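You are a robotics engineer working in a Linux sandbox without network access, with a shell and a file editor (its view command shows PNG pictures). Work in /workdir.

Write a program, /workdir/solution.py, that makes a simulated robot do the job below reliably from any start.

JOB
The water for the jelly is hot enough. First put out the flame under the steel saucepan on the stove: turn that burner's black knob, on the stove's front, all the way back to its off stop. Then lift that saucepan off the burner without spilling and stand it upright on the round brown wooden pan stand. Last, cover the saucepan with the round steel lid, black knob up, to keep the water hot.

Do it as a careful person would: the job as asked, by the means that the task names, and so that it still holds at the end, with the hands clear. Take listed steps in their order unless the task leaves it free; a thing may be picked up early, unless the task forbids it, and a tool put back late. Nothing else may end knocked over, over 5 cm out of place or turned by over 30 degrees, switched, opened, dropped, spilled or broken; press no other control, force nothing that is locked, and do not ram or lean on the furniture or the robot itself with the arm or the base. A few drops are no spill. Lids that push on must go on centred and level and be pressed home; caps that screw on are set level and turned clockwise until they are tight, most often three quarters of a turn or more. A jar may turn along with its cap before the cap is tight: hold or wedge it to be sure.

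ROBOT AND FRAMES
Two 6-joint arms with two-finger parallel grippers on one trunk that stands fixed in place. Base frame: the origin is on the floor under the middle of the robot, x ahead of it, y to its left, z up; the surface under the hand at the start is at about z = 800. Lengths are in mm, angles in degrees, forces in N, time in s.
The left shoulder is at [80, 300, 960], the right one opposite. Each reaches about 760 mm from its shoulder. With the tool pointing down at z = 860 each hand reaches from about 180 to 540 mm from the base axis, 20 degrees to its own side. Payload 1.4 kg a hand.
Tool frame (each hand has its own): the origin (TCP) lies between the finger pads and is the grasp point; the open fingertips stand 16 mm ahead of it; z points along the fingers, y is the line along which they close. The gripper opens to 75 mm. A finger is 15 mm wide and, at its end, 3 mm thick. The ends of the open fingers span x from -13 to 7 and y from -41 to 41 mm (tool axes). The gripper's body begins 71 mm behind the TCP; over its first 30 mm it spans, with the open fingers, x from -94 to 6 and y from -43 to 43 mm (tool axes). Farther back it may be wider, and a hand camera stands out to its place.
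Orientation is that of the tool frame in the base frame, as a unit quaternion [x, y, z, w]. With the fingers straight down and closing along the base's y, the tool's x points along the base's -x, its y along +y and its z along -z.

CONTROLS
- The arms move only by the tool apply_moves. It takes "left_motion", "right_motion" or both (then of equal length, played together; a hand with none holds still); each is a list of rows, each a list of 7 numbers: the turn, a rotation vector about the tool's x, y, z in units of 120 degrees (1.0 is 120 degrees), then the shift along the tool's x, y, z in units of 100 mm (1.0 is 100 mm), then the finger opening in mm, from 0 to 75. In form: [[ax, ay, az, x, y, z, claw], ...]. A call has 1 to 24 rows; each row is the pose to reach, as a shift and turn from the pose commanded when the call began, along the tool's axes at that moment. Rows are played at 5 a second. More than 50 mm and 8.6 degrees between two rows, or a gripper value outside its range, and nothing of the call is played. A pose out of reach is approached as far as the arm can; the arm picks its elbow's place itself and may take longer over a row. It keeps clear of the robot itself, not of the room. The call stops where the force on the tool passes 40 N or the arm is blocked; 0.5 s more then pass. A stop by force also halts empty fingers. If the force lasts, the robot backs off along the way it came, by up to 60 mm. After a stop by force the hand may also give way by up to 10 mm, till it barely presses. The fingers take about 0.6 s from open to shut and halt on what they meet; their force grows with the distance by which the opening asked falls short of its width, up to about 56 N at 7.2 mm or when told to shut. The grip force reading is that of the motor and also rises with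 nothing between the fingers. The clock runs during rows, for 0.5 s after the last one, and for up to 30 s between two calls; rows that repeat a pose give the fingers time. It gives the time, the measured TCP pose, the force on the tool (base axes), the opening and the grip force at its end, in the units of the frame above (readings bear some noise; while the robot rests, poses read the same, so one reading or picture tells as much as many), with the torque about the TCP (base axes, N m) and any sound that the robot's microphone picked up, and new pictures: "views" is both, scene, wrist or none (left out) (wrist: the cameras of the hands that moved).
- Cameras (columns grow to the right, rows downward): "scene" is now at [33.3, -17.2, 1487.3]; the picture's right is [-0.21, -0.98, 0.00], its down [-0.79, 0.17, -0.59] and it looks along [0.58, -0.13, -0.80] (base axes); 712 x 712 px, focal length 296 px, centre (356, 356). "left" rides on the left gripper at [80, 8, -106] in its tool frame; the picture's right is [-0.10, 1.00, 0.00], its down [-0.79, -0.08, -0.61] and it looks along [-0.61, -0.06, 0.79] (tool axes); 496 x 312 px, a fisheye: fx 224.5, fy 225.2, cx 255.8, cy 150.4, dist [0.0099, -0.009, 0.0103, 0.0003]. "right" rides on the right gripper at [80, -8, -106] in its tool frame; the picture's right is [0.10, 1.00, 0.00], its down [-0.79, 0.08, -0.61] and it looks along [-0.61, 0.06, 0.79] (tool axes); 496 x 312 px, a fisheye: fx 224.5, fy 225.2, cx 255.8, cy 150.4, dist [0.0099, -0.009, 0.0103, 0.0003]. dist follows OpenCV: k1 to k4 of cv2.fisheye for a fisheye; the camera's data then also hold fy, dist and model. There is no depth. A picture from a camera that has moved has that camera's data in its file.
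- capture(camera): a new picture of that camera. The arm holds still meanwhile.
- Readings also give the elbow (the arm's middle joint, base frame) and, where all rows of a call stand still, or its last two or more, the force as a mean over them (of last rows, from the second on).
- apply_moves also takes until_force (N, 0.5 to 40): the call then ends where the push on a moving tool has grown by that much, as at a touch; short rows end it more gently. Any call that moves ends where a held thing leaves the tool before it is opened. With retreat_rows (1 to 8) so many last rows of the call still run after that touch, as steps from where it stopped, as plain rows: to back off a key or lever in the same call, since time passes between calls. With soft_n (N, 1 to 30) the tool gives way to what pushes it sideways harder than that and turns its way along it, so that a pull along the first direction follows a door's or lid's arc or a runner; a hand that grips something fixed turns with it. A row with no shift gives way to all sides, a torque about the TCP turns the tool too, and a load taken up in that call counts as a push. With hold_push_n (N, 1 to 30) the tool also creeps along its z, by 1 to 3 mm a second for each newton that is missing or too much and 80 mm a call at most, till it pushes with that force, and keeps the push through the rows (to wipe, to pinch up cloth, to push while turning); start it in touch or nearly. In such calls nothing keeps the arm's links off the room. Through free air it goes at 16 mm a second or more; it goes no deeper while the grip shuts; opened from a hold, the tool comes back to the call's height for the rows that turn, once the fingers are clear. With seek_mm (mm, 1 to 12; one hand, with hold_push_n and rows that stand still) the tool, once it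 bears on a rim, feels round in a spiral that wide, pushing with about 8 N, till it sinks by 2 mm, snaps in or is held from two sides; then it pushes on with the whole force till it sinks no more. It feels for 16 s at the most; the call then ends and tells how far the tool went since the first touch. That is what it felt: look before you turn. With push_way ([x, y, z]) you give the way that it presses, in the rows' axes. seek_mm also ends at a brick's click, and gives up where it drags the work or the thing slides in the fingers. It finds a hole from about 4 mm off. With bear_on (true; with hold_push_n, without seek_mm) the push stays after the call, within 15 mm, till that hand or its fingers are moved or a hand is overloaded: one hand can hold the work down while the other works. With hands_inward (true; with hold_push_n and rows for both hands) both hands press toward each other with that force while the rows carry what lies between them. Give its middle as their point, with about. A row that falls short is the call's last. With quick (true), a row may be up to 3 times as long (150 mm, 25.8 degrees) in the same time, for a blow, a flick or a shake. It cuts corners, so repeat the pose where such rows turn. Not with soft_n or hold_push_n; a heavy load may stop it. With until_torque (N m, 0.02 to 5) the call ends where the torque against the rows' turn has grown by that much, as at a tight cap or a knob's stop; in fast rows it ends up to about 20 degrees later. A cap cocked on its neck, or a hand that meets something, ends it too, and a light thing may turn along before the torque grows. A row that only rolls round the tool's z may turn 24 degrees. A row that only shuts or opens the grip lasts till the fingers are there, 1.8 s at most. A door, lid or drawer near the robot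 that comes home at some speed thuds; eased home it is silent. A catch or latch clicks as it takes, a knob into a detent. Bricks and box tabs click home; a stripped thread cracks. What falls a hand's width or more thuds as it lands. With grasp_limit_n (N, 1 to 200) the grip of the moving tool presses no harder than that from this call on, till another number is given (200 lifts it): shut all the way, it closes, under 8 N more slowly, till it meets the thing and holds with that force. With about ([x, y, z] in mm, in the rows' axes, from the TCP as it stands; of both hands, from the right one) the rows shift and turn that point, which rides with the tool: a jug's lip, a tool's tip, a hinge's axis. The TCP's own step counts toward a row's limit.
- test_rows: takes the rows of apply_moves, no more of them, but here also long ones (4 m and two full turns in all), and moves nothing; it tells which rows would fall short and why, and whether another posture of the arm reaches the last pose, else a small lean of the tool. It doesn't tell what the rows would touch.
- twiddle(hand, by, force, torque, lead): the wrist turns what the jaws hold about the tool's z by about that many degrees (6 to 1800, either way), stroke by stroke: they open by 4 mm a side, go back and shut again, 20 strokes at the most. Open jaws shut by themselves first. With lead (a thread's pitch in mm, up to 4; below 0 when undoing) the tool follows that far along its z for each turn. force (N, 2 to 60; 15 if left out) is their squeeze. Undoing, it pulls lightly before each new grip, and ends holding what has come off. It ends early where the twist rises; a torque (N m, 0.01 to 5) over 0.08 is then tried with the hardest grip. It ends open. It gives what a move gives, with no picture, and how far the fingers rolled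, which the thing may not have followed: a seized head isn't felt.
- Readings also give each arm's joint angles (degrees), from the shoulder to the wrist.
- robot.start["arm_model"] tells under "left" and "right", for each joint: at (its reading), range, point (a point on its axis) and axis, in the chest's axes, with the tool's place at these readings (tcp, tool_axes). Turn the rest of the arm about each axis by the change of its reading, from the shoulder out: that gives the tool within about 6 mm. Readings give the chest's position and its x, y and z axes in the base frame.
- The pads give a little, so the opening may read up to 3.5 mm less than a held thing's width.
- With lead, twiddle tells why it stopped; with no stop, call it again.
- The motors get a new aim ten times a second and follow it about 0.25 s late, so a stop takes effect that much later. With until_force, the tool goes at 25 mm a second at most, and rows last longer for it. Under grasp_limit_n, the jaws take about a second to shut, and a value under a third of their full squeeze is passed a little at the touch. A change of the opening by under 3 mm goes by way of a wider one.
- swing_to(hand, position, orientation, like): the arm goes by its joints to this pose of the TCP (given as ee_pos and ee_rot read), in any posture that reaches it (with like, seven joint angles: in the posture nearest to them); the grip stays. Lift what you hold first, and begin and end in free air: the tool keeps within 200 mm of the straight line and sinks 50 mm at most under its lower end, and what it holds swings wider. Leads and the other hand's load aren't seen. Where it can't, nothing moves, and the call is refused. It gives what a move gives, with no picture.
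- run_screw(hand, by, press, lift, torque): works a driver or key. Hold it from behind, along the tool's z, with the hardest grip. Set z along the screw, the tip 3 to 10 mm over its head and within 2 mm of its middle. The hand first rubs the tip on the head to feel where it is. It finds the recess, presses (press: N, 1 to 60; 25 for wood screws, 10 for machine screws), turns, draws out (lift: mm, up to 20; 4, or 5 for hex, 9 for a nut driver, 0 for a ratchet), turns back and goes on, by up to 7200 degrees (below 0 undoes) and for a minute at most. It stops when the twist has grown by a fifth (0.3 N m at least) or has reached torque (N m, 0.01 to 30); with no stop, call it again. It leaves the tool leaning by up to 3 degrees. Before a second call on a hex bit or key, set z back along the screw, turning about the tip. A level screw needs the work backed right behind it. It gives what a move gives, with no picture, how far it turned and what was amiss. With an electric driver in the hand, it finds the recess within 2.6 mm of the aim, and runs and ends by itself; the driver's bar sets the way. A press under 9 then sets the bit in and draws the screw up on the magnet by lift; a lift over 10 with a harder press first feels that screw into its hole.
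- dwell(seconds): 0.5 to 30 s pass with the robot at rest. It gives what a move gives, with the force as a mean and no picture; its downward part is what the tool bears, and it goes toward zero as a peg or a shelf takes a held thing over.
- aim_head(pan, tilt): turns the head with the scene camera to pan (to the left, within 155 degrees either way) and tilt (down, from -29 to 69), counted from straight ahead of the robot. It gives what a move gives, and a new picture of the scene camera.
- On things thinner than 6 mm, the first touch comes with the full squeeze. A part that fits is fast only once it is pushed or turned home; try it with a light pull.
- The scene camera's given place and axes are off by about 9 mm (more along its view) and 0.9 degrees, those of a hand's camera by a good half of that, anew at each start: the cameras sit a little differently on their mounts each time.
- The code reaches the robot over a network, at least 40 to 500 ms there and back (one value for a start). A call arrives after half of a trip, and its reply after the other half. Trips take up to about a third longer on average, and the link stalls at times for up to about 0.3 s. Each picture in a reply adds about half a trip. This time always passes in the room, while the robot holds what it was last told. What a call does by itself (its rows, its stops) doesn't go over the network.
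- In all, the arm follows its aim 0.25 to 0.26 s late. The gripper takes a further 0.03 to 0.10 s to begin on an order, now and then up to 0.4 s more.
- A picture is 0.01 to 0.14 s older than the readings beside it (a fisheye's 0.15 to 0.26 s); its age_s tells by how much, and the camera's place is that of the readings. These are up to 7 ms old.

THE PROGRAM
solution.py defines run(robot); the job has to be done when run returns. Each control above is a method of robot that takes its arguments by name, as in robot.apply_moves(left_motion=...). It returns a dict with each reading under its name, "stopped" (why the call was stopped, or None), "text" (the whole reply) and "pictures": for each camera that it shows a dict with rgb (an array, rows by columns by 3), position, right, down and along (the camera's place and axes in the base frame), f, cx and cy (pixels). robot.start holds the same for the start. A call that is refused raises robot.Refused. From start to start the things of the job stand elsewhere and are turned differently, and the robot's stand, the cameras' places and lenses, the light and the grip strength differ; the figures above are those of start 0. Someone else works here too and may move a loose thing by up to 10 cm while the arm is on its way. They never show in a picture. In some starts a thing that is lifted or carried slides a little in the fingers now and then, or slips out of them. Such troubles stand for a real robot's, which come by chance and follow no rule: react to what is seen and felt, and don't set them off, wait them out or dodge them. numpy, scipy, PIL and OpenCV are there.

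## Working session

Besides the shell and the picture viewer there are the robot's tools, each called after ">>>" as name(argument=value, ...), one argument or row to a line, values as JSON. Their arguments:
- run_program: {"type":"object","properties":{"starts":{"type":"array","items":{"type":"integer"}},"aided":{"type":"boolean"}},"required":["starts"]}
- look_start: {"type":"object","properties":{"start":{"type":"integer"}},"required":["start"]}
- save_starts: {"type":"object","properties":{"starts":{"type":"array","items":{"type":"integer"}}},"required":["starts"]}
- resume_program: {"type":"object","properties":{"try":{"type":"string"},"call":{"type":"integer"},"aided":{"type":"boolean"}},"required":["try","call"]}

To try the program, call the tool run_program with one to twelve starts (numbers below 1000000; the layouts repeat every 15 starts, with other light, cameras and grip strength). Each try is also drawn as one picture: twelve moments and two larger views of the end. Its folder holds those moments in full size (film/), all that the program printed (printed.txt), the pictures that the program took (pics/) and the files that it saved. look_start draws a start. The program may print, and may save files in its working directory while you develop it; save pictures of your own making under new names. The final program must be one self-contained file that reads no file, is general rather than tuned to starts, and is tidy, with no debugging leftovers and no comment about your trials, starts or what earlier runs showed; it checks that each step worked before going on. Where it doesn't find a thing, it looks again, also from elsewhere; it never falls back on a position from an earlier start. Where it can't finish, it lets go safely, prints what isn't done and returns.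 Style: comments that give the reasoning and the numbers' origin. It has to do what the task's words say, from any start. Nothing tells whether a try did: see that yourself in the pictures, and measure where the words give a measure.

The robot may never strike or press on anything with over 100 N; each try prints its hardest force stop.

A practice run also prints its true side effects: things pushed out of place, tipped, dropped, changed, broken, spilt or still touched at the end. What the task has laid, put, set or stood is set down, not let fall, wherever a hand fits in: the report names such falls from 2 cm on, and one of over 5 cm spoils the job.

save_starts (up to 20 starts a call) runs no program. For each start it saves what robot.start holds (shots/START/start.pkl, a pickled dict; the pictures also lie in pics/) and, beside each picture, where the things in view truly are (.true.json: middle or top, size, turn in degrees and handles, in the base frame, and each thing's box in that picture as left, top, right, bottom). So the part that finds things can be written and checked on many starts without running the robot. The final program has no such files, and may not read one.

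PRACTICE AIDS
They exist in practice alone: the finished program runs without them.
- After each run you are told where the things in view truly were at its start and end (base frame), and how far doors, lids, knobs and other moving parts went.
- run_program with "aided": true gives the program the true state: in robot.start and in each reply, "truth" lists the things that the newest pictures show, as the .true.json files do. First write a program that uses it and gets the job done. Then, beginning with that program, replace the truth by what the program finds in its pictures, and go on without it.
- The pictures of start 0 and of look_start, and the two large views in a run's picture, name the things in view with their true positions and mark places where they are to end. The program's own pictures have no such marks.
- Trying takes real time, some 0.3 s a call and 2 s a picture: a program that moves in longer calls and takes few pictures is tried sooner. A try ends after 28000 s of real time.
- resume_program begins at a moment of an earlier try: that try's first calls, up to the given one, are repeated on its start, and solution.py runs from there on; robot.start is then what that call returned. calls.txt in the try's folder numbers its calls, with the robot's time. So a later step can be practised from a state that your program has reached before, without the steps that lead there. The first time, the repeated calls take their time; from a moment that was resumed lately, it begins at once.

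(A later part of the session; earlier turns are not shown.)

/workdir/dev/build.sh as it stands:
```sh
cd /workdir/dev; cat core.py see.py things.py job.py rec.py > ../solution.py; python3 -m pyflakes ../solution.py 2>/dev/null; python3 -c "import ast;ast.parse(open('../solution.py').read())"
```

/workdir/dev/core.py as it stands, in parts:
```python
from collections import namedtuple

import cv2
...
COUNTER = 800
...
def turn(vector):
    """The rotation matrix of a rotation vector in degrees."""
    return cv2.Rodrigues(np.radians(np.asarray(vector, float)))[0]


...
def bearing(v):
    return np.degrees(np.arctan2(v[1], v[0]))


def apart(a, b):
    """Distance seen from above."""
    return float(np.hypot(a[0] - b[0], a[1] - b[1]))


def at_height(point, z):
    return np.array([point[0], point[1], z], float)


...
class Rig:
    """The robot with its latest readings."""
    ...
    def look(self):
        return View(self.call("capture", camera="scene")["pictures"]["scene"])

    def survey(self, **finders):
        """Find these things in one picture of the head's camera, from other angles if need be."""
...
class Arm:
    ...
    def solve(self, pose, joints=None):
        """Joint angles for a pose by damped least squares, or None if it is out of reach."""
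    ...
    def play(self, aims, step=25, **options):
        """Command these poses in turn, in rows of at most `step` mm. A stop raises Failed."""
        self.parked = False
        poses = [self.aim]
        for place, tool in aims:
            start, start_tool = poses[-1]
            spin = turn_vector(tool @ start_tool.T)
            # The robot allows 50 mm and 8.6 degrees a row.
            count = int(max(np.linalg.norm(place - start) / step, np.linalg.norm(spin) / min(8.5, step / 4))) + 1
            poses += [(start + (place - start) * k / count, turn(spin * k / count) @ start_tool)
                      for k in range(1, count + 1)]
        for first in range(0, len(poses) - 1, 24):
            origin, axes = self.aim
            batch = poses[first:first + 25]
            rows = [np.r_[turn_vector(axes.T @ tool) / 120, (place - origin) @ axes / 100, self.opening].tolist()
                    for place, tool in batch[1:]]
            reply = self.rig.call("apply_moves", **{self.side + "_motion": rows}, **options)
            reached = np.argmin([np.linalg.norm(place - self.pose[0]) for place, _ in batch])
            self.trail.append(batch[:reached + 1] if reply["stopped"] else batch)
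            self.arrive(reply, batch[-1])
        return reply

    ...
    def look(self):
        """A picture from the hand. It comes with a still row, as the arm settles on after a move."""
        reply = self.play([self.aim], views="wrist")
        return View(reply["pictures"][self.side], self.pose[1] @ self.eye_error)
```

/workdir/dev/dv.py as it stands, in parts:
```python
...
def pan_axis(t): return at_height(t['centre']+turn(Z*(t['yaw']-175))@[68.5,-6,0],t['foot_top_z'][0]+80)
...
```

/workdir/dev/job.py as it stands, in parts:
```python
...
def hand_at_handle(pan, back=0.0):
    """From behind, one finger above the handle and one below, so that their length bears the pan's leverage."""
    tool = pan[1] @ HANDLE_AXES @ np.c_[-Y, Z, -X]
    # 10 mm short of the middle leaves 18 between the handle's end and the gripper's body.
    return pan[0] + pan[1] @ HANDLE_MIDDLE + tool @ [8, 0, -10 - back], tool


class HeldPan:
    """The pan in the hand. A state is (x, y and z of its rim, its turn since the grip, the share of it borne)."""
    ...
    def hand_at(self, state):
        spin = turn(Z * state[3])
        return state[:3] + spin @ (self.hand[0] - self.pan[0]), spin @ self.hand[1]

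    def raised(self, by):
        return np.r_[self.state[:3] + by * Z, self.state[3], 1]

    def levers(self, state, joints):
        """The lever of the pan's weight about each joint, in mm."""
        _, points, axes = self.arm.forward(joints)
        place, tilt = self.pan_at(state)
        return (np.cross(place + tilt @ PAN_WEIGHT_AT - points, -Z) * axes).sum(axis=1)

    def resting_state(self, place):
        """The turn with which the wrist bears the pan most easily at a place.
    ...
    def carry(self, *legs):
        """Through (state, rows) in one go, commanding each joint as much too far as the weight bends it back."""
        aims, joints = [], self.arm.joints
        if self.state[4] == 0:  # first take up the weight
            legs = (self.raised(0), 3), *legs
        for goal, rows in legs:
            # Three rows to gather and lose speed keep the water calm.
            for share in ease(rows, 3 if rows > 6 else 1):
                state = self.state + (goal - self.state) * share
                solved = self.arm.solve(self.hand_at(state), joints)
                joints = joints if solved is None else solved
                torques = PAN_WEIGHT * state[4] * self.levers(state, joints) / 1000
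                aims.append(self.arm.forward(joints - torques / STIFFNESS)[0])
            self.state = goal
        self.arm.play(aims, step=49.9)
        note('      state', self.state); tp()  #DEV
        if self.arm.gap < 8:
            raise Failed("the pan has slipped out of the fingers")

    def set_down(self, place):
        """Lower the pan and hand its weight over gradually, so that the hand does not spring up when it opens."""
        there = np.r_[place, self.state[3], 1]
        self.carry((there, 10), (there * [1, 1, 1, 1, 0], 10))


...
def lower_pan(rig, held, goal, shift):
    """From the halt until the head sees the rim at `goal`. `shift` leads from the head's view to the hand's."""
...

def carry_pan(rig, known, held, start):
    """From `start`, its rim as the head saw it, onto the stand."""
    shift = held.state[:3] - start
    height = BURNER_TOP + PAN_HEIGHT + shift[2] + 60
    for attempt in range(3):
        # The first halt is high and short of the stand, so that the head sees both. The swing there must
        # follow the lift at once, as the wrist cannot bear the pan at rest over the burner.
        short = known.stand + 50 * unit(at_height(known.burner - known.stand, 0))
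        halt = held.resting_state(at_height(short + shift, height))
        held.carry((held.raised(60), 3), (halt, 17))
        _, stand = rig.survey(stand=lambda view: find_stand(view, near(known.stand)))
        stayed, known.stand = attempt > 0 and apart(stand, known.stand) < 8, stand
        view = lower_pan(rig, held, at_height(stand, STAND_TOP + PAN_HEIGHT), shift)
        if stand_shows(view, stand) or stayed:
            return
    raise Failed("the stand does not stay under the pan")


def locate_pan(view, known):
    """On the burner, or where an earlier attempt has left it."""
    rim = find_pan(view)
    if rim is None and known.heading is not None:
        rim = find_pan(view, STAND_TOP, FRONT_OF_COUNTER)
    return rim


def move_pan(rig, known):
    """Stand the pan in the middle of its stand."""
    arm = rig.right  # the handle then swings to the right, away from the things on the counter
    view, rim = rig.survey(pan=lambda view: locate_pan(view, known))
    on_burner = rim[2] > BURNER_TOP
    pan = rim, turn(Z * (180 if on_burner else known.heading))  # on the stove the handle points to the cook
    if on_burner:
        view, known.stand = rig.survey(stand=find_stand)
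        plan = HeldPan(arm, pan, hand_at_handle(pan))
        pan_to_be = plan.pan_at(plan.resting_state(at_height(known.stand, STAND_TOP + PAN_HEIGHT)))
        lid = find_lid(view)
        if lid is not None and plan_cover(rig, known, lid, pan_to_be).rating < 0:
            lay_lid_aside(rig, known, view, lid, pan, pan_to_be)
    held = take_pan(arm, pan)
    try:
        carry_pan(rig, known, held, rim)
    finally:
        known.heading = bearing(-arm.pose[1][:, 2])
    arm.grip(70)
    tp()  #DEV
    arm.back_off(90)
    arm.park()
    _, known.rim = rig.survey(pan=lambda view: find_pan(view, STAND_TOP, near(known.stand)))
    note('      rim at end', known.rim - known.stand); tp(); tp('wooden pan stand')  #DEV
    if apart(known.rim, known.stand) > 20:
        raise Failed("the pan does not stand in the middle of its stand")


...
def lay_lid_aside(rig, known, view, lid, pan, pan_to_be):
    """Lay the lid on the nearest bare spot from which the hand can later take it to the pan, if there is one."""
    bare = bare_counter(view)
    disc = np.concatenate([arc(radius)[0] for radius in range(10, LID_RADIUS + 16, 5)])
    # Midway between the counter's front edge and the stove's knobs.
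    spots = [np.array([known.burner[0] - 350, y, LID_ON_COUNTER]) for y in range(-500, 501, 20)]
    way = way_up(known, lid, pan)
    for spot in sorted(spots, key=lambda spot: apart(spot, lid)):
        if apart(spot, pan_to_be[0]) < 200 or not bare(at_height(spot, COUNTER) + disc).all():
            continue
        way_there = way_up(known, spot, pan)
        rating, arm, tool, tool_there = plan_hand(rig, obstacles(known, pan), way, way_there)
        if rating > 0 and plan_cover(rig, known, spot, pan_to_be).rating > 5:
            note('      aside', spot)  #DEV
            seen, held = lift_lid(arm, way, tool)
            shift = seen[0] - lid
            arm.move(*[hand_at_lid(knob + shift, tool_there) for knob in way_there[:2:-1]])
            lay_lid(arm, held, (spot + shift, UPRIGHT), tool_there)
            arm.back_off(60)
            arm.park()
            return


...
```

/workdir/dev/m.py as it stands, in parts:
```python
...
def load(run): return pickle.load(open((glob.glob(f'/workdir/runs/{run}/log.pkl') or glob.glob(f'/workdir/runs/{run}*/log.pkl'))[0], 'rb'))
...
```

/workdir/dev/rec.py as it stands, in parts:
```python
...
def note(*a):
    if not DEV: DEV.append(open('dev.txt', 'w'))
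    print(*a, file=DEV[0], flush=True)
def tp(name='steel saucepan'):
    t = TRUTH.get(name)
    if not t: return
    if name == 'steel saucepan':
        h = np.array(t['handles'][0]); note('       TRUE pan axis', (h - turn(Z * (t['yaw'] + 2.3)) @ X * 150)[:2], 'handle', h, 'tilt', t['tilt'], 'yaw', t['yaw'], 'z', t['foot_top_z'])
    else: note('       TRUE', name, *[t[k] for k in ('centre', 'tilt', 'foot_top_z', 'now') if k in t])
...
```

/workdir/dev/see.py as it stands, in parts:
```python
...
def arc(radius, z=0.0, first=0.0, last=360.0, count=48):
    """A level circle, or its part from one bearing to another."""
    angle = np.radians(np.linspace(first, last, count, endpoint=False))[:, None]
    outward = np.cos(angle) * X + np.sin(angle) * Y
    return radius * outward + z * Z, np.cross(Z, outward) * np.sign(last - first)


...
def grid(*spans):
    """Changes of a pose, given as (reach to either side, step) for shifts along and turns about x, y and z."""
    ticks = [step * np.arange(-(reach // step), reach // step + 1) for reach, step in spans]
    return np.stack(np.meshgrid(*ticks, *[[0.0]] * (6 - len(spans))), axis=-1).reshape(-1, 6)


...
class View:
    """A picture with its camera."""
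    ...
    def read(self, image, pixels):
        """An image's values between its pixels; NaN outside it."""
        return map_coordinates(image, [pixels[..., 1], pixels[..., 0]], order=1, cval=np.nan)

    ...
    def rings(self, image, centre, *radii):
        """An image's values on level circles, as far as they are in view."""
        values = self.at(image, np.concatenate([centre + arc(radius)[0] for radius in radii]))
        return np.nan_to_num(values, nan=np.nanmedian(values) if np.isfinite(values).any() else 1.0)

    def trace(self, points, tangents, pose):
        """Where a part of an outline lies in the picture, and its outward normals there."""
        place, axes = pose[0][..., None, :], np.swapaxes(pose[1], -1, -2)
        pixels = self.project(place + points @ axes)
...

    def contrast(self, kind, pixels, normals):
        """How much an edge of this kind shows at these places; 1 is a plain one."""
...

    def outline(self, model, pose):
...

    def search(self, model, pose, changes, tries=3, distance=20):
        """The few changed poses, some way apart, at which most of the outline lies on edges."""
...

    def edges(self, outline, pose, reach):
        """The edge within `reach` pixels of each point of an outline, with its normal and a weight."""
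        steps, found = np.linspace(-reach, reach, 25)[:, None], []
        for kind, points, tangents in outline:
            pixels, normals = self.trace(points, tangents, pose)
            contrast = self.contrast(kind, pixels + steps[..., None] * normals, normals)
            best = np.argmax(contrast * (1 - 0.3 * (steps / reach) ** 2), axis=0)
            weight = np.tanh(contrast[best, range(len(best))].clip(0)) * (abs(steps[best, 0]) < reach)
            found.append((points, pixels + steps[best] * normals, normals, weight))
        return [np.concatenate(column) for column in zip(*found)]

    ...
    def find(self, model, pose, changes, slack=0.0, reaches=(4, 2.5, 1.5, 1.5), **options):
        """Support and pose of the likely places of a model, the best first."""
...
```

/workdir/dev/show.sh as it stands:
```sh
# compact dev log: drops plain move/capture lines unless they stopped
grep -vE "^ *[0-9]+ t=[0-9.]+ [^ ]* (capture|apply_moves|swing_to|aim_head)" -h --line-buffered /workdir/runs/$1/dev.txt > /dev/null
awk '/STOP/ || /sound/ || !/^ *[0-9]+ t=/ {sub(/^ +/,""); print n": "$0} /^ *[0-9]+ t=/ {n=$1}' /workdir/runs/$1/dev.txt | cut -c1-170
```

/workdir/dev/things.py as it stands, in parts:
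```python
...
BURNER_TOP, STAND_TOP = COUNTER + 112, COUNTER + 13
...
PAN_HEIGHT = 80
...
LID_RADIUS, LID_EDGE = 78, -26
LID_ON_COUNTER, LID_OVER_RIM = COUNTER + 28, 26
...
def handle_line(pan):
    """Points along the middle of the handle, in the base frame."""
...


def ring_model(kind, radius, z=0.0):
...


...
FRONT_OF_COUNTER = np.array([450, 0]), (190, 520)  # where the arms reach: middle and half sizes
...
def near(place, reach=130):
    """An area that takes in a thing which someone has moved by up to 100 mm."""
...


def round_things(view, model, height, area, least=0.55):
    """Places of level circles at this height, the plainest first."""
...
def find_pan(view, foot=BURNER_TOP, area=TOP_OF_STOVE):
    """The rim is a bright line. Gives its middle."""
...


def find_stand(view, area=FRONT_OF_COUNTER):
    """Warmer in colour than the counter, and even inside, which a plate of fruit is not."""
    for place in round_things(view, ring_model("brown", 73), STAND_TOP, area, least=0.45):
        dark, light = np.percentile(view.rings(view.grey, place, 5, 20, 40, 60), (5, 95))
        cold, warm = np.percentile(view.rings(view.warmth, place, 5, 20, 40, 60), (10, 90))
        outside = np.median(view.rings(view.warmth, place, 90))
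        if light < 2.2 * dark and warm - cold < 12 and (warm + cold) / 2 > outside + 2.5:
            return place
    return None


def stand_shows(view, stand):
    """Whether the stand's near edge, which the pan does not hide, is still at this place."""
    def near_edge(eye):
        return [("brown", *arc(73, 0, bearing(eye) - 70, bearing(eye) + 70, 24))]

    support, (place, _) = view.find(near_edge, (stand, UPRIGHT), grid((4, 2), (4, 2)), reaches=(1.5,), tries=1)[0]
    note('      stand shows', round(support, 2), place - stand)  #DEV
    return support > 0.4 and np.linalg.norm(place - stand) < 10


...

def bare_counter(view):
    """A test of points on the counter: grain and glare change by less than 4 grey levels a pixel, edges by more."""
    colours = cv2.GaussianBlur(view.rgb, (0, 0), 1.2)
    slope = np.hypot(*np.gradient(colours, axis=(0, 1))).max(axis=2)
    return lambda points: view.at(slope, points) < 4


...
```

```bash
cd /workdir/dev; sh show.sh 015_start7 | grep -v ': fit' | sed -n '13,62p' | cut -c1-140; echo; sh show.sh 015_start3 | grep -vE ': (fit|knob|pan in tool)' | cut -c1-150 | sed -n '4,22p'; grep -h "carry_pan>survey" ../runs/015_start3/dev.txt | head -5 | cut -c1-80
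```

```text
42: knob gap 21.6 at [-22.1  -1.2  -3.8]
43: TRUE left burner knob [579.0, 3.0, 856.0] -0.0
46: knob [4.5 1.9 2.6] -1 24 true -0.0
51: resting [410.8 230.  893. ] (np.float64(161.43069471600845), 93)
51: plan -52 left [(50, -40), (50, -11)]
51: plan 20 right [(55, 38), (55, -6)]
51: plan -100 left [(55, -59), (55, -11)]
51: plan 20 right [(55, 38), (55, -9)]
51: plan -100 left [(55, -60), (55, -11)]
51: plan 20 right [(55, 38), (55, -12)]
51: plan -100 left [(55, -61), (55, -11)]
51: plan 20 right [(55, 38), (55, -15)]
51: plan -100 left [(55, -61), (55, -11)]
51: plan 20 right [(55, 38), (55, -17)]
51: plan -100 left [(55, -62), (55, -11)]
51: plan 20 right [(55, 38), (55, -20)]
51: plan -100 left [(55, -63), (55, -11)]
51: plan 20 left [(55, -40), (55, 20)]
51: plan 20 left [(55, 20), (55, -11)]
51: aside [442.7 440.  828. ]
61: lid in tool [-2.4 -1.   7.1] [ 0.7  0.5 57. ]
61: TRUE saucepan lid [422.0, -4.0, 816.0] 0 [800.0, 833.0]
66: held [-0.5  0.6  6.9] 1.0681123956283098
66: TRUE saucepan lid [436.0, 444.0, 859.0] 1 [840.0, 878.0]
68: held [-0.4  0.9  6.8] 1.1095831660684858
68: TRUE saucepan lid [433.0, 448.0, 851.0] 1 [834.0, 869.0]
70: TRUE saucepan lid [433.0, 449.0, 818.0] 0 [801.0, 835.0]
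71: TRUE saucepan lid [433.0, 450.0, 816.0] 0 [800.0, 833.0]
76: flame 0.0
79: pan in tool [-12.5  -3.3 107.8] [ 4.4  0.3 -1.5]
81: pan in tool [-6.4  0.5 53.1] [ 4.7 -0.  -1.8]
83: pan in tool [-9.2 -3.8 10.6] [ 4.8  0.1 -2. ]
85: pan in tool [-8.6  0.3  8.2]
85: TRUE pan axis [765.8  -0.1] handle [ 616.    7. 1006.] tilt 0 yaw 175.0 z [912.0, 1027.0]
85: resting [ 419.1  203.9 1060.5] (np.float64(165.40388051449133), 93)
86: state [ 419.1  203.9 1060.5   93.     1. ]
86: TRUE pan axis [424.2 214. ] handle [ 425.   64. 1065.] tilt 5 yaw -92.0 z [951.0, 1094.0]
87: resting [373.8 228.3 946.5] (np.float64(158.2037417757314), 96)
88: state [373.8 228.3 946.5  96.    1. ]
88: TRUE pan axis [380.4 238.8] handle [389.  89. 958.] tilt 5 yaw -89.0 z [846.0, 985.0]
89: rim at hover [-29.2   4.2  45. ]
90: state [402.9 224.1 901.5  96.    0. ]
90: TRUE pan axis [398.1 236.4] handle [412.  87. 908.] tilt 0 yaw -87.0 z [813.0, 929.0]
91: rim down [-5.5  7.7  0. ]
91: stand shows 0.74 [-5.1 -0.6  6.6]
92: TRUE pan axis [398.1 236.4] handle [412.  87. 907.] tilt 0 yaw -87.0 z [813.0, 928.0]
96: rim at end [-5.8  7.4 80. ]
96: TRUE pan axis [398.1 236.4] handle [412.  87. 907.] tilt 0 yaw -87.0 z [813.0, 928.0]
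96: TRUE wooden pan stand [409.0, 231.0, 806.0] 0 [800.0, 813.0]
98: plan 20 left [(55, 23), (55, -11)]

39: TRUE left burner knob [579.0, 53.0, 856.0] -0.0
47: resting [421.4 340.1 893. ] (np.float64(158.26234834623688), 102)
47: plan -44 left [(60, -5), (60, 6)]
47: plan 20 right [(55, 45), (55, 3)]
47: plan -100 left [(55, -59), (55, 6)]
47: plan 20 right [(55, 45), (55, 0)]
47: plan -100 left [(55, -60), (55, 6)]
47: plan 20 right [(55, 45), (55, -3)]
47: plan -100 left [(55, -61), (55, 6)]
47: plan 20 right [(55, 45), (55, -7)]
47: plan -100 left [(55, -61), (55, 6)]
47: plan 20 right [(55, 45), (55, -10)]
47: plan -100 left [(55, -62), (55, 6)]
47: plan 20 right [(55, 45), (55, -13)]
47: plan -100 left [(55, -63), (55, 6)]
47: plan 20 right [(55, 45), (55, -16)]
47: plan -100 left [(55, -63), (55, 6)]
49: flame 0.0
57: TRUE pan axis [765.8  49.9] handle [ 616.   57. 1006.] tilt 0 yaw 175.0 z [912.0, 1027.0]
 59 t=None move_pan>carry_pan>survey capture PIC
 65 t=None move_pan>carry_pan>survey capture PIC
 66 t=None move_pan>carry_pan>survey capture PIC
 67 t=106.0 move_pan>carry_pan>survey aim_head PIC
 68 t=107.8 move_pan>carry_pan>survey aim_head PIC
```

```bash
cd /workdir/dev; sh show.sh 015_start7 | grep -v ': fit' | sed -n '63,82p' | cut -c1-140; grep -n "PIC" ../runs/015_start7/dev.txt | grep "cover_pan>survey" | head -3 | cut -c1-70; sed -n '/^ 5[7-9] /,/^ 7[0-3] /p' ../runs/015_start3/dev.txt | grep -v "fit" | head -24 | cut -c1-150; rm -f img/a.png; python3 m.py 2 1.5 .8 015_start3:47,59,65@60,130,480,450 015_start7:$(grep "cover_pan>survey" ../runs/015_start7/dev.txt | sed -n 2p | awk '{print $1}')@60,130,480,450
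```

```text
103: seat [395.4 237.1 894.6] [ 1.2 -0.5 57. ]
105: seat [394.7 235.6 894.8] [ 0.8 -0.7 57. ]
116: lid in tool [-2.7 -0.5  6. ] [ 0.2  0.2 57. ]
116: TRUE saucepan lid [433.0, 450.0, 816.0] 0 [800.0, 833.0]
120: pan meanwhile [-0.   0.1  0. ]
122: held [-0.6 -0.3  5.9] 0.7656649678861234
122: TRUE saucepan lid [398.0, 237.0, 981.0] 1 [963.0, 999.0]
125: held [-1.  -0.2  6.2] 0.9654792106019274
125: TRUE saucepan lid [397.0, 235.0, 940.0] 1 [922.0, 958.0]
129: TRUE saucepan lid [399.0, 234.0, 907.0] 0 [891.0, 924.0]
130: TRUE saucepan lid [399.0, 234.0, 907.0] 0 [891.0, 924.0]
131: laid [ 1.8 -0.5  1.6] 0.8211408973426099
139: MISHAP the lid is not to be seen
145: MISHAP the pan is not to be seen
151: MISHAP the pan is not to be seen
157: MISHAP the pan is not to be seen
163: MISHAP the pan is not to be seen
169: MISHAP the pan is not to be seen
180: 98 t=None cover_pan>survey capture PIC
241:135 t=None cover_pan>survey capture PIC
242:136 t=None cover_pan>survey capture PIC
 57 t=84.1 move_pan>take_pan>grip apply_moves r3 p=[602.8, 64.5, 1014.7] gap=13.4 F=[-5.1, -2.2, 0.1]
      pan in tool [-7.7 -0.8  9.2]
       TRUE pan axis [765.8  49.9] handle [ 616.   57. 1006.] tilt 0 yaw 175.0 z [912.0, 1027.0]
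      resting [ 460.8  302.5 1056.6] (np.float64(166.62432134823217), 99)
 58 t=89.7 move_pan>carry_pan>carry apply_moves r24 p=[465.4, 142.2, 1083.3] gap=14.4 F=[-18.5, -10.7, -13.4]
      state [ 460.8  302.5 1056.6   99.     1. ]
       TRUE pan axis [460.1 307.4] handle [ 474.  158. 1071.] tilt 3 yaw -87.0 z [966.0, 1096.0]
 59 t=None move_pan>carry_pan>survey capture PIC
      resting [422.8 334.8 942.6] (np.float64(158.75255538018814), 105)
 60 t=93.6 move_pan>carry_pan>lower_pan>carry apply_moves r14 p=[446.8, 175.6, 971.1] gap=14.4 F=[-3.8, -2.8, -6.5]
      state [422.8 334.8 942.6 105.    1. ]
       TRUE pan axis [424.6 337.1] handle [454. 190. 958.] tilt 4 yaw -81.0 z [849.0, 983.0]
 61 t=None move_pan>carry_pan>lower_pan capture PIC
      rim at hover [  3.7 -13.6  45. ]
 62 t=98.5 move_pan>carry_pan>lower_pan>set_down>carry apply_moves r20 p=[442.1, 188.6, 916.3] gap=13.4 F=[-5.0, -5.1, 1.5]
      state [419.1 348.4 897.6 105.    0. ]
       TRUE pan axis [419.6 350.1] handle [449. 203. 907.] tilt 0 yaw -81.0 z [813.0, 928.0]
 63 t=None move_pan>carry_pan>lower_pan capture PIC
      rim down [1.6 4.9 0. ]
      stand shows 0.84 [  9.1   9.5 -23. ]
      resting [ 457.1  315.9 1056.6] (np.float64(174.54083280254312), 99)
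 64 t=104.2 move_pan>carry_pan>carry apply_moves r23 p=[462.1, 160.3, 1066.5] gap=14.4 F=[-1.4, -0.7, -10.9]
      state [ 457.1  315.9 1056.6   99.     1. ]
       TRUE pan axis [450.5 328.1] handle [ 467.  179. 1052.] tilt 4 yaw -86.0 z [940.0, 1079.0]
```

View /workdir/dev/img/a.png

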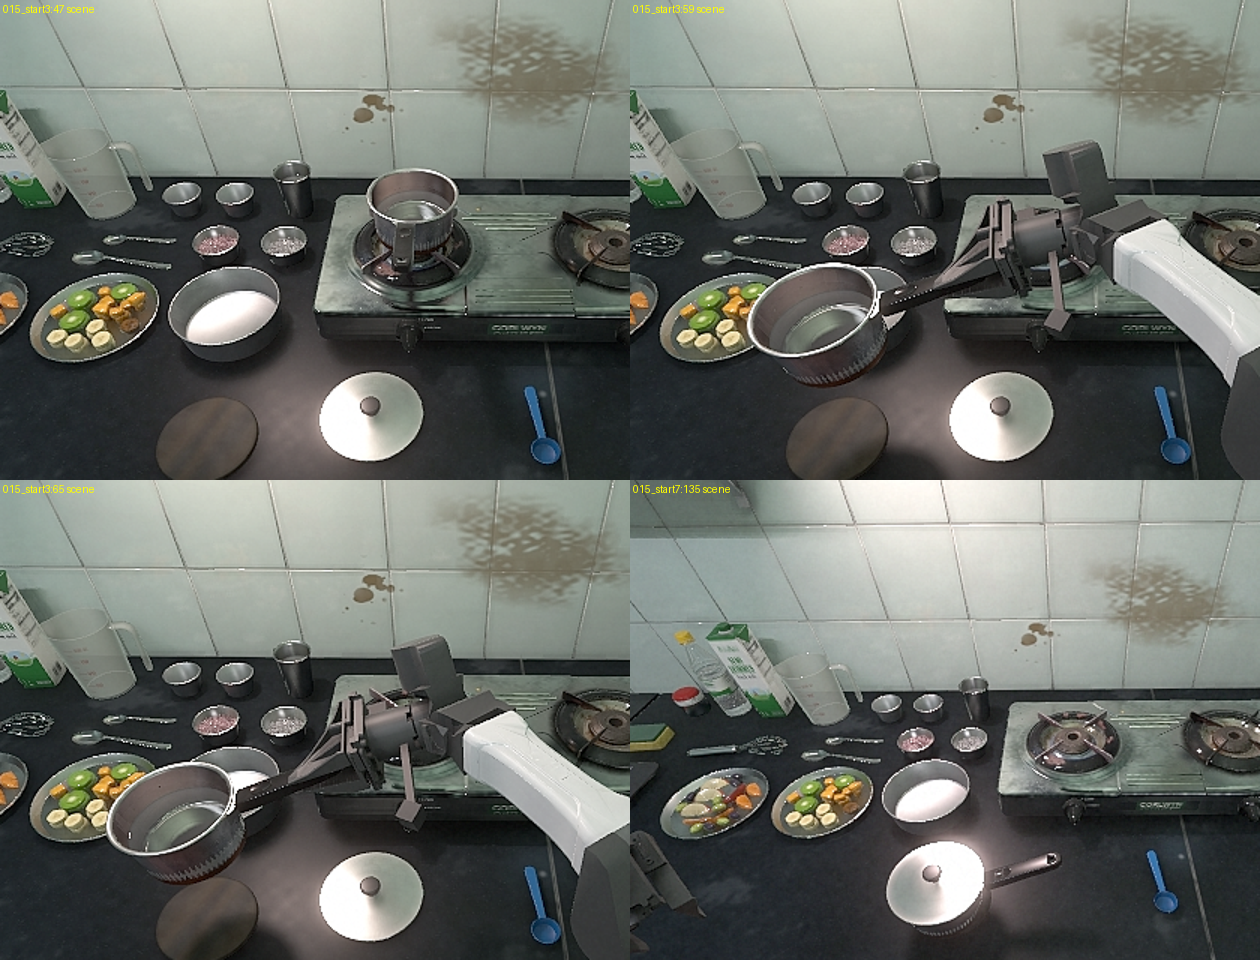

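```bash
cd /workdir/dev; grep -nE "carry|put_back|TRUE pan|MISHAP|resting" ../runs/015_start3/dev.txt | grep -v survey | sed -n '19,60p' | cut -d: -f2- | sed 's/move_pan>carry_pan>//; s/apply_moves//; s/^ *//' | cut -c1-135; cat > t30.py <<'E'
exec(open('dv.py').read())
TRUTH={}; note=lambda *a:None
L=load('015_start3')
for i in 59,65:
    v=View(L[i]['rep']['pictures']['scene'])
    for place in round_things(v, ring_model("brown", 73), STAND_TOP, near(np.array([421,340])), least=0.3):
        print(i,place,np.percentile(v.rings(v.grey, place, 5, 20, 40, 60), (5, 95)),np.percentile(v.rings(v.warmth, place, 5, 20, 40, 60), (10, 90)),np.median(v.rings(v.warmth, place, 90)))
    print([(round(s,2),p[0]) for s,p in v.find(ring_model("brown",73),(np.array([421,340,813.]),UPRIGHT),grid((130,4),(130,4)),tries=2,distance=30)])
L=load('015_start7'); v=View(L[135]['rep']['pictures']['scene'])
print([(round(s,2),p[0]) for s,p in v.find(ring_model("bright",79),(np.array([405,237,893.]),UPRIGHT),grid((70,4),(70,4)),tries=2,distance=30)])
for place in round_things(v, ring_model("bright", 79), 893, near(np.array([405,237]),70), least=0.3):
    knob=place+26*Z; print(place,np.percentile(v.rings(v.grey, place, 40, 60), 25),np.percentile(v.rings(v.grey, knob, 4, 8, 12), 15),np.median(v.rings(v.grey, place, 95)))
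E
python3 t30.py
```

```text
72 t=122.7 withdraw>put_back  r14 p=[465.5, 147.0, 1062.7] gap=14.4 F=[-3.1, -1.2, -12.2]
73 t=128.1 withdraw>put_back  r24 p=[602.5, 62.1, 1015.5] gap=13.4 F=[0.3, 0.8, -0.1]
74 t=129.3 withdraw>put_back  r3 p=[602.1, 62.6, 1015.1] gap=13.4 F=[-3.0, -2.6, 1.0]
resting [425.4 342.4 893. ] (np.float64(158.466546917349), 102)
TRUE pan axis [766.5  40.7] handle [ 617.   53. 1006.] tilt 0 yaw 173.0 z [912.0, 1027.0]
resting [ 458.1  302.9 1057.1] (np.float64(161.9373821980208), 102)
91 t=160.9 carry  r24 p=[464.0, 143.4, 1083.6] gap=14.4 F=[-17.2, -10.3, -12.3]
TRUE pan axis [456.5 309.1] handle [ 473.  160. 1071.] tilt 3 yaw -86.0 z [963.0, 1096.0]
resting [420.2 335.6 943.1] (np.float64(162.5905756425393), 108)
93 t=164.9 lower_pan>carry  r14 p=[446.6, 177.6, 971.1] gap=14.4 F=[-16.3, -10.7, -7.6]
TRUE pan axis [424.6 340.1] handle [454. 193. 958.] tilt 4 yaw -81.0 z [850.0, 983.0]
94 t=None lower_pan capture PIC
95 t=169.8 lower_pan>set_down>carry  r20 p=[443.9, 187.9, 916.6] gap=13.4 F=[-5.8, -6.0, 0.7]
TRUE pan axis [419.  350.6] handle [451. 204. 907.] tilt 0 yaw -80.0 z [813.0, 928.0]
96 t=None lower_pan capture PIC
resting [ 456.   314.5 1057.1] (np.float64(168.4929112771574), 102)
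97 t=175.5 carry  r23 p=[461.3, 159.1, 1068.3] gap=14.4 F=[5.2, 5.4, -9.5]
TRUE pan axis [447.9 327.8] handle [ 467.  179. 1053.] tilt 4 yaw -85.0 z [943.0, 1080.0]
MISHAP the stand is not to be seen
103 t=187.2 withdraw>put_back  r23 p=[444.7, 189.3, 918.2] gap=13.4 F=[1.1, -0.9, 2.2]
104 t=191.8 withdraw>put_back  r20 p=[443.0, 182.3, 943.7] gap=14.2 F=[-8.5, -3.2, -10.4]
105 t=195.2 withdraw>put_back  r14 p=[463.7, 148.2, 1065.1] gap=14.2 F=[0.1, 1.1, -10.1]
106 t=200.6 withdraw>put_back  r24 p=[603.9, 61.4, 1016.0] gap=13.4 F=[-6.9, -4.5, 0.0]
107 t=201.8 withdraw>put_back  r3 p=[603.7, 61.6, 1015.9] gap=13.4 F=[-3.7, -2.4, 0.8]
resting [425.1 342.3 893. ] (np.float64(158.40556655148495), 102)
TRUE pan axis [769.6  30.9] handle [ 621.   51. 1006.] tilt 0 yaw 170.0 z [912.0, 1027.0]
resting [ 458.   302.8 1057.1] (np.float64(161.72010984945663), 105)
123 t=232.2 carry  r24 p=[465.3, 130.0, 1085.6] gap=14.4 F=[1.7, 1.0, -7.9]
124 t=233.2 carry  r2 p=[465.3, 143.1, 1084.5] gap=14.4 F=[5.7, 2.1, -6.2]
TRUE pan axis [458.5 307.1] handle [ 475.  158. 1071.] tilt 4 yaw -86.0 z [963.0, 1097.0]
resting [420.3 335.6 943.1] (np.float64(164.63965720596235), 111)
126 t=237.0 lower_pan>carry  r14 p=[445.8, 177.4, 973.2] gap=14.4 F=[-15.4, -9.2, -6.7]
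TRUE pan axis [422.  338.6] handle [454. 192. 960.] tilt 4 yaw -80.0 z [852.0, 986.0]
127 t=None lower_pan capture PIC
128 t=241.9 lower_pan>set_down>carry  r20 p=[443.0, 190.1, 916.0] gap=13.4 F=[-9.4, -6.2, -0.1]
TRUE pan axis [416.5 350. ] handle [451. 204. 907.] tilt 0 yaw -79.0 z [813.0, 928.0]
129 t=None lower_pan capture PIC
resting [ 456.6  315.9 1057.1] (np.float64(168.8645347399465), 105)
130 t=247.6 carry  r23 p=[462.0, 161.0, 1065.5] gap=14.4 F=[-0.6, 0.2, -10.4]
TRUE pan axis [449.9 327.8] handle [ 469.  179. 1051.] tilt 4 yaw -85.0 z [941.0, 1079.0]
MISHAP the stand is not to be seen
136 t=259.2 withdraw>put_back  r23 p=[444.9, 190.8, 918.6] gap=13.4 F=[0.5, -1.5, -0.2]
59 [421.5 339.9 813. ] [35.4 65.6] [ 7.6 11.9] -1.34607
[(0.8, array([422.2, 340.6, 811.7])), (0.27, array([493.2, 398.9, 827.5]))]
65 [420.4 339.9 813. ] [24.  64.1] [ 7.2 12. ] -1.0291444
65 [553.5 396.2 813. ] [ 27.1 131.3] [ 0.  11.4] 2.0404892
[(0.71, array([424.2, 343.2, 806.4])), (0.4, array([544.8, 389.5, 824.6]))]
[(1.0, array([393.3, 228.1, 914.6])), (0.48, array([462.7, 208.8, 858.8]))]
[406.6 236.6 893. ] 150.05872 127.11691 53.66617
[439.8 197.5 893. ] 128.88416 254.38351 68.838455
[406.1 197.2 893. ] 153.61734 254.10693 84.45
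[446.  166.9 893. ] 78.1471 127.07142 68.21211
[424.3 233.3 893. ] 170.61005 226.8163 80.03929
[471.  182.7 893. ] 77.67621 100.84108 58.786125
```

```bash
cd /workdir/dev; grep -B9 -A8 -m1 "STOP" ../runs/015_start3/dev.txt | grep -v " fit" | sed 's/move_pan>//; s/apply_moves//; s/^ *//' | cut -c1-150; grep -A14 "STOP" ../runs/015_start3/dev.txt | grep "TRUE pan" | head -3; rm -f img/a.png; python3 m.py 2 6 1 015_start7:135@215,350,325,440 015_start0:139@215,330,345,440
```

```text
153 t=296.0 take_pan>move  r2 p=[612.3, 55.8, 1016.2] gap=69.6 F=[-5.8, -4.0, 2.5]
154 t=296.8 take_pan>see_pan>see  r1 p=[612.3, 55.8, 1016.3] gap=69.6 F=[-5.9, -4.0, 0.2] PIC
pan in tool [-5.6 -2.5  9.2] [  4.2  -0.4 -12.1]
155 t=297.9 take_pan>move  r1 p=[612.6, 58.5, 1013.3] gap=69.6 F=[-4.4, -3.5, 0.2]
156 t=299.5 take_pan>grip  r3 p=[612.9, 59.2, 1014.2] gap=13.7 F=[-1.8, -2.6, 0.1]
pan in tool [-9.  -0.1  8.7]
TRUE pan axis [772.9  22.7] handle [ 625.   48. 1006.] tilt 0 yaw 168.0 z [911.0, 1028.0]
resting [ 457.6  303.1 1057.3] (np.float64(159.81191235464235), 108)
157 t=305.6 carry_pan>carry  r24 p=[464.6, 62.8, 1025.4] gap=13.4 F=[-0.7, 0.2, -2.6] STOP stopped in row 24 (right hand): the arm was blocked; the co
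MISHAP the right arm stopped in row 24 (right hand): the arm was blocked; the commanded pose is now the measured one
158 t=307.8 withdraw>put_back  r8 p=[603.5, 99.3, 1012.7] gap=13.4 F=[-12.0, -9.2, -5.6]
159 t=309.5 withdraw>put_back  r3 p=[598.9, 104.7, 1005.1] gap=13.4 F=[-0.1, 0.5, -0.1] STOP stopped in row 3 (right hand): the arm was blocked; the c
160 t=311.1 withdraw>grip  r3 p=[601.2, 102.0, 1009.9] gap=70.1 F=[-0.4, -0.1, -0.5]
161 t=312.4 withdraw>back_off>move  r4 p=[519.5, 104.1, 1032.3] gap=70.1 F=[4.4, 3.3, -0.5]
162 t=314.3 withdraw>park>swing swing_to r0 p=[272.4, -512.8, 1004.8] gap=70.1 F=[3.2, -2.3, 1.8]
163 t=None survey capture PIC
164 t=None survey capture PIC
```

View /workdir/dev/img/a.png

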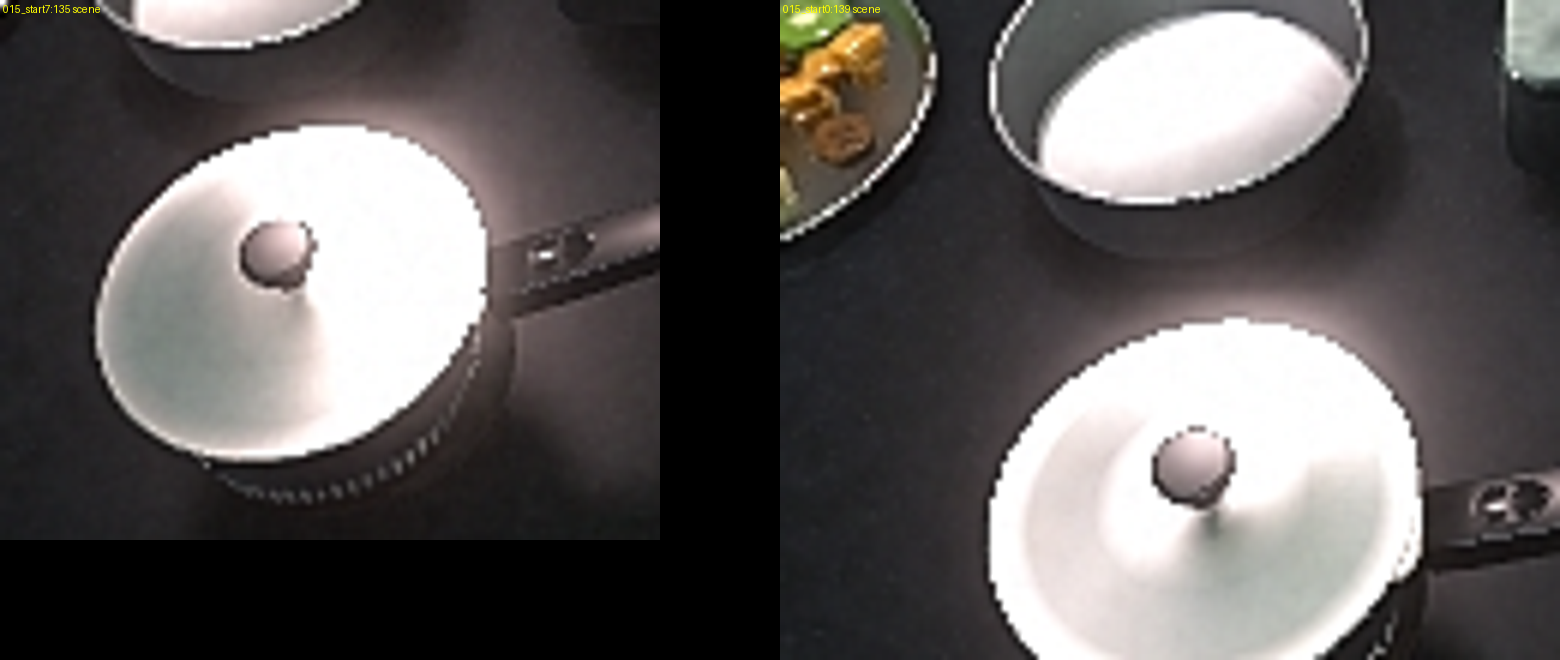

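```bash
cd /workdir/dev; python3 - <<'E'
s=open('core.py').read()
s=s.replace('''            reached = np.argmin([np.linalg.norm(place - self.pose[0]) for place, _ in batch])
            self.trail.append(batch[:reached + 1] if reply["stopped"] else batch)
''','''            last_row = re.search(r"row (\\d+)", reply["stopped"] or "")
            self.trail.append(batch[:int(last_row[1]) + 1] if last_row else batch)
''').replace('from collections import namedtuple\n','import re\nfrom collections import namedtuple\n',1)
open('core.py','w').write(s)

s=open('things.py').read()
s=s.replace('light < 2.2 * dark','light < 3.3 * dark')
s=s.replace('''"""Warmer in colour than the counter, and even inside, which a plate of fruit is not."""''','''"""Warmer in colour than the counter, and even inside but for a shadow, which a plate of fruit is not."""''')
a=s.index('    support, (place, _) = view.find(near_edge'); b=s.index('def bare_counter')
s=s[:a]+'''    return view.shows(near_edge, stand) > 0.4


def find_lid(view, height=LID_ON_COUNTER, area=FRONT_OF_COUNTER):
    """A bright disc with a darker knob over its middle. Gives the knob's place."""
    for place in round_things(view, ring_model("bright", LID_RADIUS + 1), height + LID_EDGE, area):
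        knob, steel = place - LID_EDGE * Z, np.percentile(view.rings(view.grey, place, 40, 60), 25)
        if view.shows(ring_model("black", 15), knob) > 0.6 and np.median(view.rings(view.grey, place, 95)) < 0.7 * steel:
            return knob
    return None


'''+s[b:]
open('things.py','w').write(s)

s=open('see.py').read()
s=s.replace('''    def edges(self, outline, pose, reach):''','''    def shows(self, model, place):
        """The share of an upright outline that lies on edges at this place, give or take 4 mm."""
        pose = next(self.search(model, (place, UPRIGHT), grid((4, 2), (4, 2))))
        return np.mean([np.tanh(self.contrast(kind, *self.trace(points, tangents, pose))).mean()
                        for kind, points, tangents in self.outline(model, pose)])

    def edges(self, outline, pose, reach):''')
open('see.py','w').write(s)

s=open('job.py').read()
s=s.replace('''        self.arm.play(aims, step=49.9)
        note('      state', self.state); tp()  #DEV
''','''        try:
            self.arm.play(aims, step=49.9)
        except Failed as trouble:
            # The wrist cannot hold the pan where it has stopped, so it goes on to a place where it can.
            print("While carrying the pan,", trouble)
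            stop = self.arm.trail[-1][-1][0]
            if self.arm.gap >= 8:
                self.arm.play(aims[np.argmin([np.linalg.norm(place - stop) for place, _ in aims]):], step=49.9)
        note('      state', self.state); tp()  #DEV
''')
a=s.index('def carry_pan('); b=s.index('def locate_pan(')
s=s[:a]+'''def carry_pan(rig, known, held, start):
    """From `start`, its rim as the head saw it, onto the stand."""
    shift = held.state[:3] - start
    for attempt in range(3):
        # The first halt is high and behind the stand, so that the head sees both. The wrist cannot bear the
        # pan at rest over the burner, so lift and swing are one call, whose 24 rows reach up to y = 180.
        behind = np.array([known.stand[0] + 45, min(known.stand[1] - 25, 180), BURNER_TOP + PAN_HEIGHT + 60])
        held.carry((held.raised(60), 3), (held.resting_state(behind + shift), 17))
        stand = find_stand(rig.look(), near(known.stand))
        note('      stand', stand)  #DEV
        stayed = stand is None or apart(stand, known.stand) < 8
        known.stand = known.stand if stand is None else stand
        view = lower_pan(rig, held, at_height(known.stand, STAND_TOP + PAN_HEIGHT), shift)
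        if stand_shows(view, known.stand) or (stayed and attempt > 0):
            return


'''+s[b:]
s=s.replace('''    _, known.rim = rig.survey(pan=lambda view: find_pan(view, STAND_TOP, near(known.stand)))
''','''    view, known.rim = rig.survey(pan=lambda view: find_pan(view, STAND_TOP, near(known.stand)))
    uncovered = find_stand(view)
    if uncovered is not None:
        known.stand = uncovered
''')
s=s.replace('''    # Midway between the counter's front edge and the stove's knobs.
    spots = [np.array([known.burner[0] - 350, y, LID_ON_COUNTER]) for y in range(-500, 501, 20)]
''','''    # Between the counter's front edge, 495 mm before the burner, and the stove's knobs.
    spots = [np.array([known.burner[0] - x, y, LID_ON_COUNTER]) for x in (345, 385) for y in range(-560, 561, 20)]
''')
s=s.replace('''        if apart(spot, pan_to_be[0]) < 200 or not bare(at_height(spot, COUNTER) + disc).all():
            continue
''','''        covered = at_height(spot, COUNTER) + disc
        covered = covered[np.linalg.norm((covered - lid)[:, :2], axis=1) > LID_RADIUS + 16]  # not the lid itself
        if min(apart(spot, point) for point in handle_line(pan_to_be)) < 110 or apart(spot, pan_to_be[0]) < 200:
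            continue
        if not bare(covered).all():
            continue
''')
open('job.py','w').write(s)
E
sh build.sh; cat > t31.py <<'E'
exec(open('dv.py').read()); exec(open('job.py').read())
import json
TRUTH={}; note=lambda *a:None
class R0:
    def __init__(s,st): s.start=st; s.n=[]
    def apply_moves(s,**k): s.n.append(len(k['right_motion'])); return dict(stopped=None,right_finger_gap=14)
rng=np.random.default_rng(1)
for n in range(15):
    st=pickle.load(open(f'../shots/{n}/start.pkl','rb')); out=[]
    T={t['name']:t for f in ('scene','left','right') for t in json.load(open(f'../shots/{n}/pics/000_{f}.true.json'))['things']}
    for k in range(7):
        r=R0(st); rig=Rig(r); arm=rig.right
        S=at_height(T['wooden pan stand']['centre'],813)+(0 if k==0 else rng.uniform(-70,70,3)*[1,1,0]); pan=pan_axis(T['steel saucepan']),turn(Z*(177.3+(0 if k==0 else rng.uniform(-8,8))))
        held=HeldPan(arm,pan,hand_at_handle(pan)); arm.aim=held.hand; j=arm.solve(held.hand); rig.readings['right_joint angles']=np.insert(j,2,0)
        h=held.resting_state(np.array([S[0]+45,min(S[1]-25,180),1052])); held.carry((held.raised(60),3),(h,17))
        j=arm.solve(held.hand_at(h),j); L1=abs(held.levers(h,j)[3:]).max(); g=held.resting_state(at_height(S,938)); mid=(g+h)/2
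        L2=abs(held.levers(mid,arm.solve(held.hand_at(mid),j))[3:]).max(); L3=abs(held.levers(g,arm.solve(held.hand_at(g),j))[3:]).max()
        out.append(f'{sum(r.n)}r {h[3]:.0f}>{g[3]:.0f} L{max(L1,L2,L3):.0f}')
    print(n,' | '.join(out))
E
python3 t31.py
cat > t20.py <<'E'
exec(open('dv.py').read())
import json,os
TRUTH={}; note=lambda *a:None
bad=0;N=0
def check(tag,v,T):
    global bad,N
    lid,stand,pan=[T.get(k) for k in('saucepan lid','wooden pan stand','steel saucepan')]
    out=[]; N+=1
    covered=pan and stand and apart(pan_axis(pan),stand['centre'])<40 and pan['foot_top_z'][0]<880
    s=find_stand(v)
    if covered:
        if s is not None: out.append(('false stand',s))
        if pan['foot_top_z'][0]<816:
            g=at_height(stand['centre'],813); r=find_pan(v,STAND_TOP,near(g))
            if r is not None:
                g2=at_height(g+r-pan_axis(pan),813); ne=lambda eye:[("brown", *arc(73, 0, bearing(eye) - 70, bearing(eye) + 70, 24))]
                out.append(('shows',round(v.shows(ne,g2),2),[round(v.shows(ne,g2+d),2) for d in (20*X,-20*X,25*Y)]))
    elif stand and (s is None or apart(s,stand['centre'])>35): out.append(('stand',s))
    if lid:
        z=lid['foot_top_z'][0]; l=find_lid(v)
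        if z<802 and (l is None or apart(l,lid['centre'])>35): out.append(('lid',l))
        if z>880:
            if l is not None: out.append(('false lid',l))
            if z<895 and find_lid(v,919,near(np.array(lid['centre']),70)) is None: out.append('lid on pan missed')
        elif covered and find_lid(v,919,near(np.array(stand['centre']),70)) is not None: out.append('false lid on pan')
    if out: print(tag,*out)
for run in sys.argv[1:]:
    L=load(run); T={}; cnt={}
    for i,e in enumerate(L):
        for t in e['rep'].get('truth') or []: T[t['name']]=t
        p=(e['rep'].get('pictures') or {}).get('scene')
        key=e['who'],e['name']; cnt[key]=cnt.get(key,0)+1
        if p is not None and i>0 and cnt[key]<=3: check(f'{run}:{i}',View(p),T)
print(N,'pictures')
E
python3 t20.py 015_start0 015_start7 015_start3 014_start7 013_start2 013_start5 013_start9 013_start11 013_start4 012_start10 2>&1 | cut -c1-150 | head -50
```

```text
015_start0:61 ('lid', None)
015_start0:63 ('shows', np.float32(0.63), [np.float32(0.19), np.float32(0.44), np.float32(0.1)]) ('lid', None)
015_start0:74 ('shows', np.float32(0.69), [np.float32(-0.04), np.float32(0.44), np.float32(0.1)])
015_start0:75 ('shows', np.float32(0.68), [np.float32(-0.04), np.float32(0.41), np.float32(0.13)])
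015_start0:76 ('shows', np.float32(0.67), [np.float32(-0.02), np.float32(0.43), np.float32(0.09)])
015_start0:98 ('shows', np.float32(0.67), [np.float32(-0.04), np.float32(0.4), np.float32(0.1)])
015_start0:99 ('shows', np.float32(0.68), [np.float32(-0.05), np.float32(0.43), np.float32(0.09)])
015_start0:124 ('shows', np.float32(0.68), [np.float32(-0.02), np.float32(0.38), np.float32(0.11)])
015_start7:91 ('shows', np.float32(0.58), [np.float32(-0.1), np.float32(0.58), np.float32(-0.11)])
015_start7:96 ('shows', np.float32(0.64), [np.float32(-0.08), np.float32(0.46), np.float32(-0.08)])
015_start7:97 ('shows', np.float32(0.58), [np.float32(-0.08), np.float32(0.51), np.float32(-0.11)])
015_start7:98 ('shows', np.float32(0.57), [np.float32(-0.04), np.float32(0.45), np.float32(-0.08)])
015_start7:120 ('shows', np.float32(0.61), [np.float32(-0.07), np.float32(0.51), np.float32(-0.12)]) ('false lid', array([429., 252., 828.]))
015_start3:63 ('shows', np.float32(0.8), [np.float32(0.11), np.float32(0.47), np.float32(0.17)])
014_start7:68 ('shows', np.float32(0.48), [np.float32(-0.07), np.float32(0.56), np.float32(-0.04)])
014_start7:72 ('shows', np.float32(0.49), [np.float32(-0.05), np.float32(0.57), np.float32(-0.01)])
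014_start7:73 ('shows', np.float32(0.5), [np.float32(-0.11), np.float32(0.54), np.float32(-0.02)])
58 picturesTraceback (most recent call last):
  File "/workdir/dev/t31.py", line 15, in <module>
    h=held.resting_state(np.array([S[0]+45,min(S[1]-25,180),1052])); held.carry((held.raised(60),3),(h,17))
                                                                     ~~~~~~~~~~^^^^^^^^^^^^^^^^^^^^^^^^^^^^
  File "<string>", line 162, in carry
NameError: name 'tp' is not defined. Did you mean: 'np'?
```

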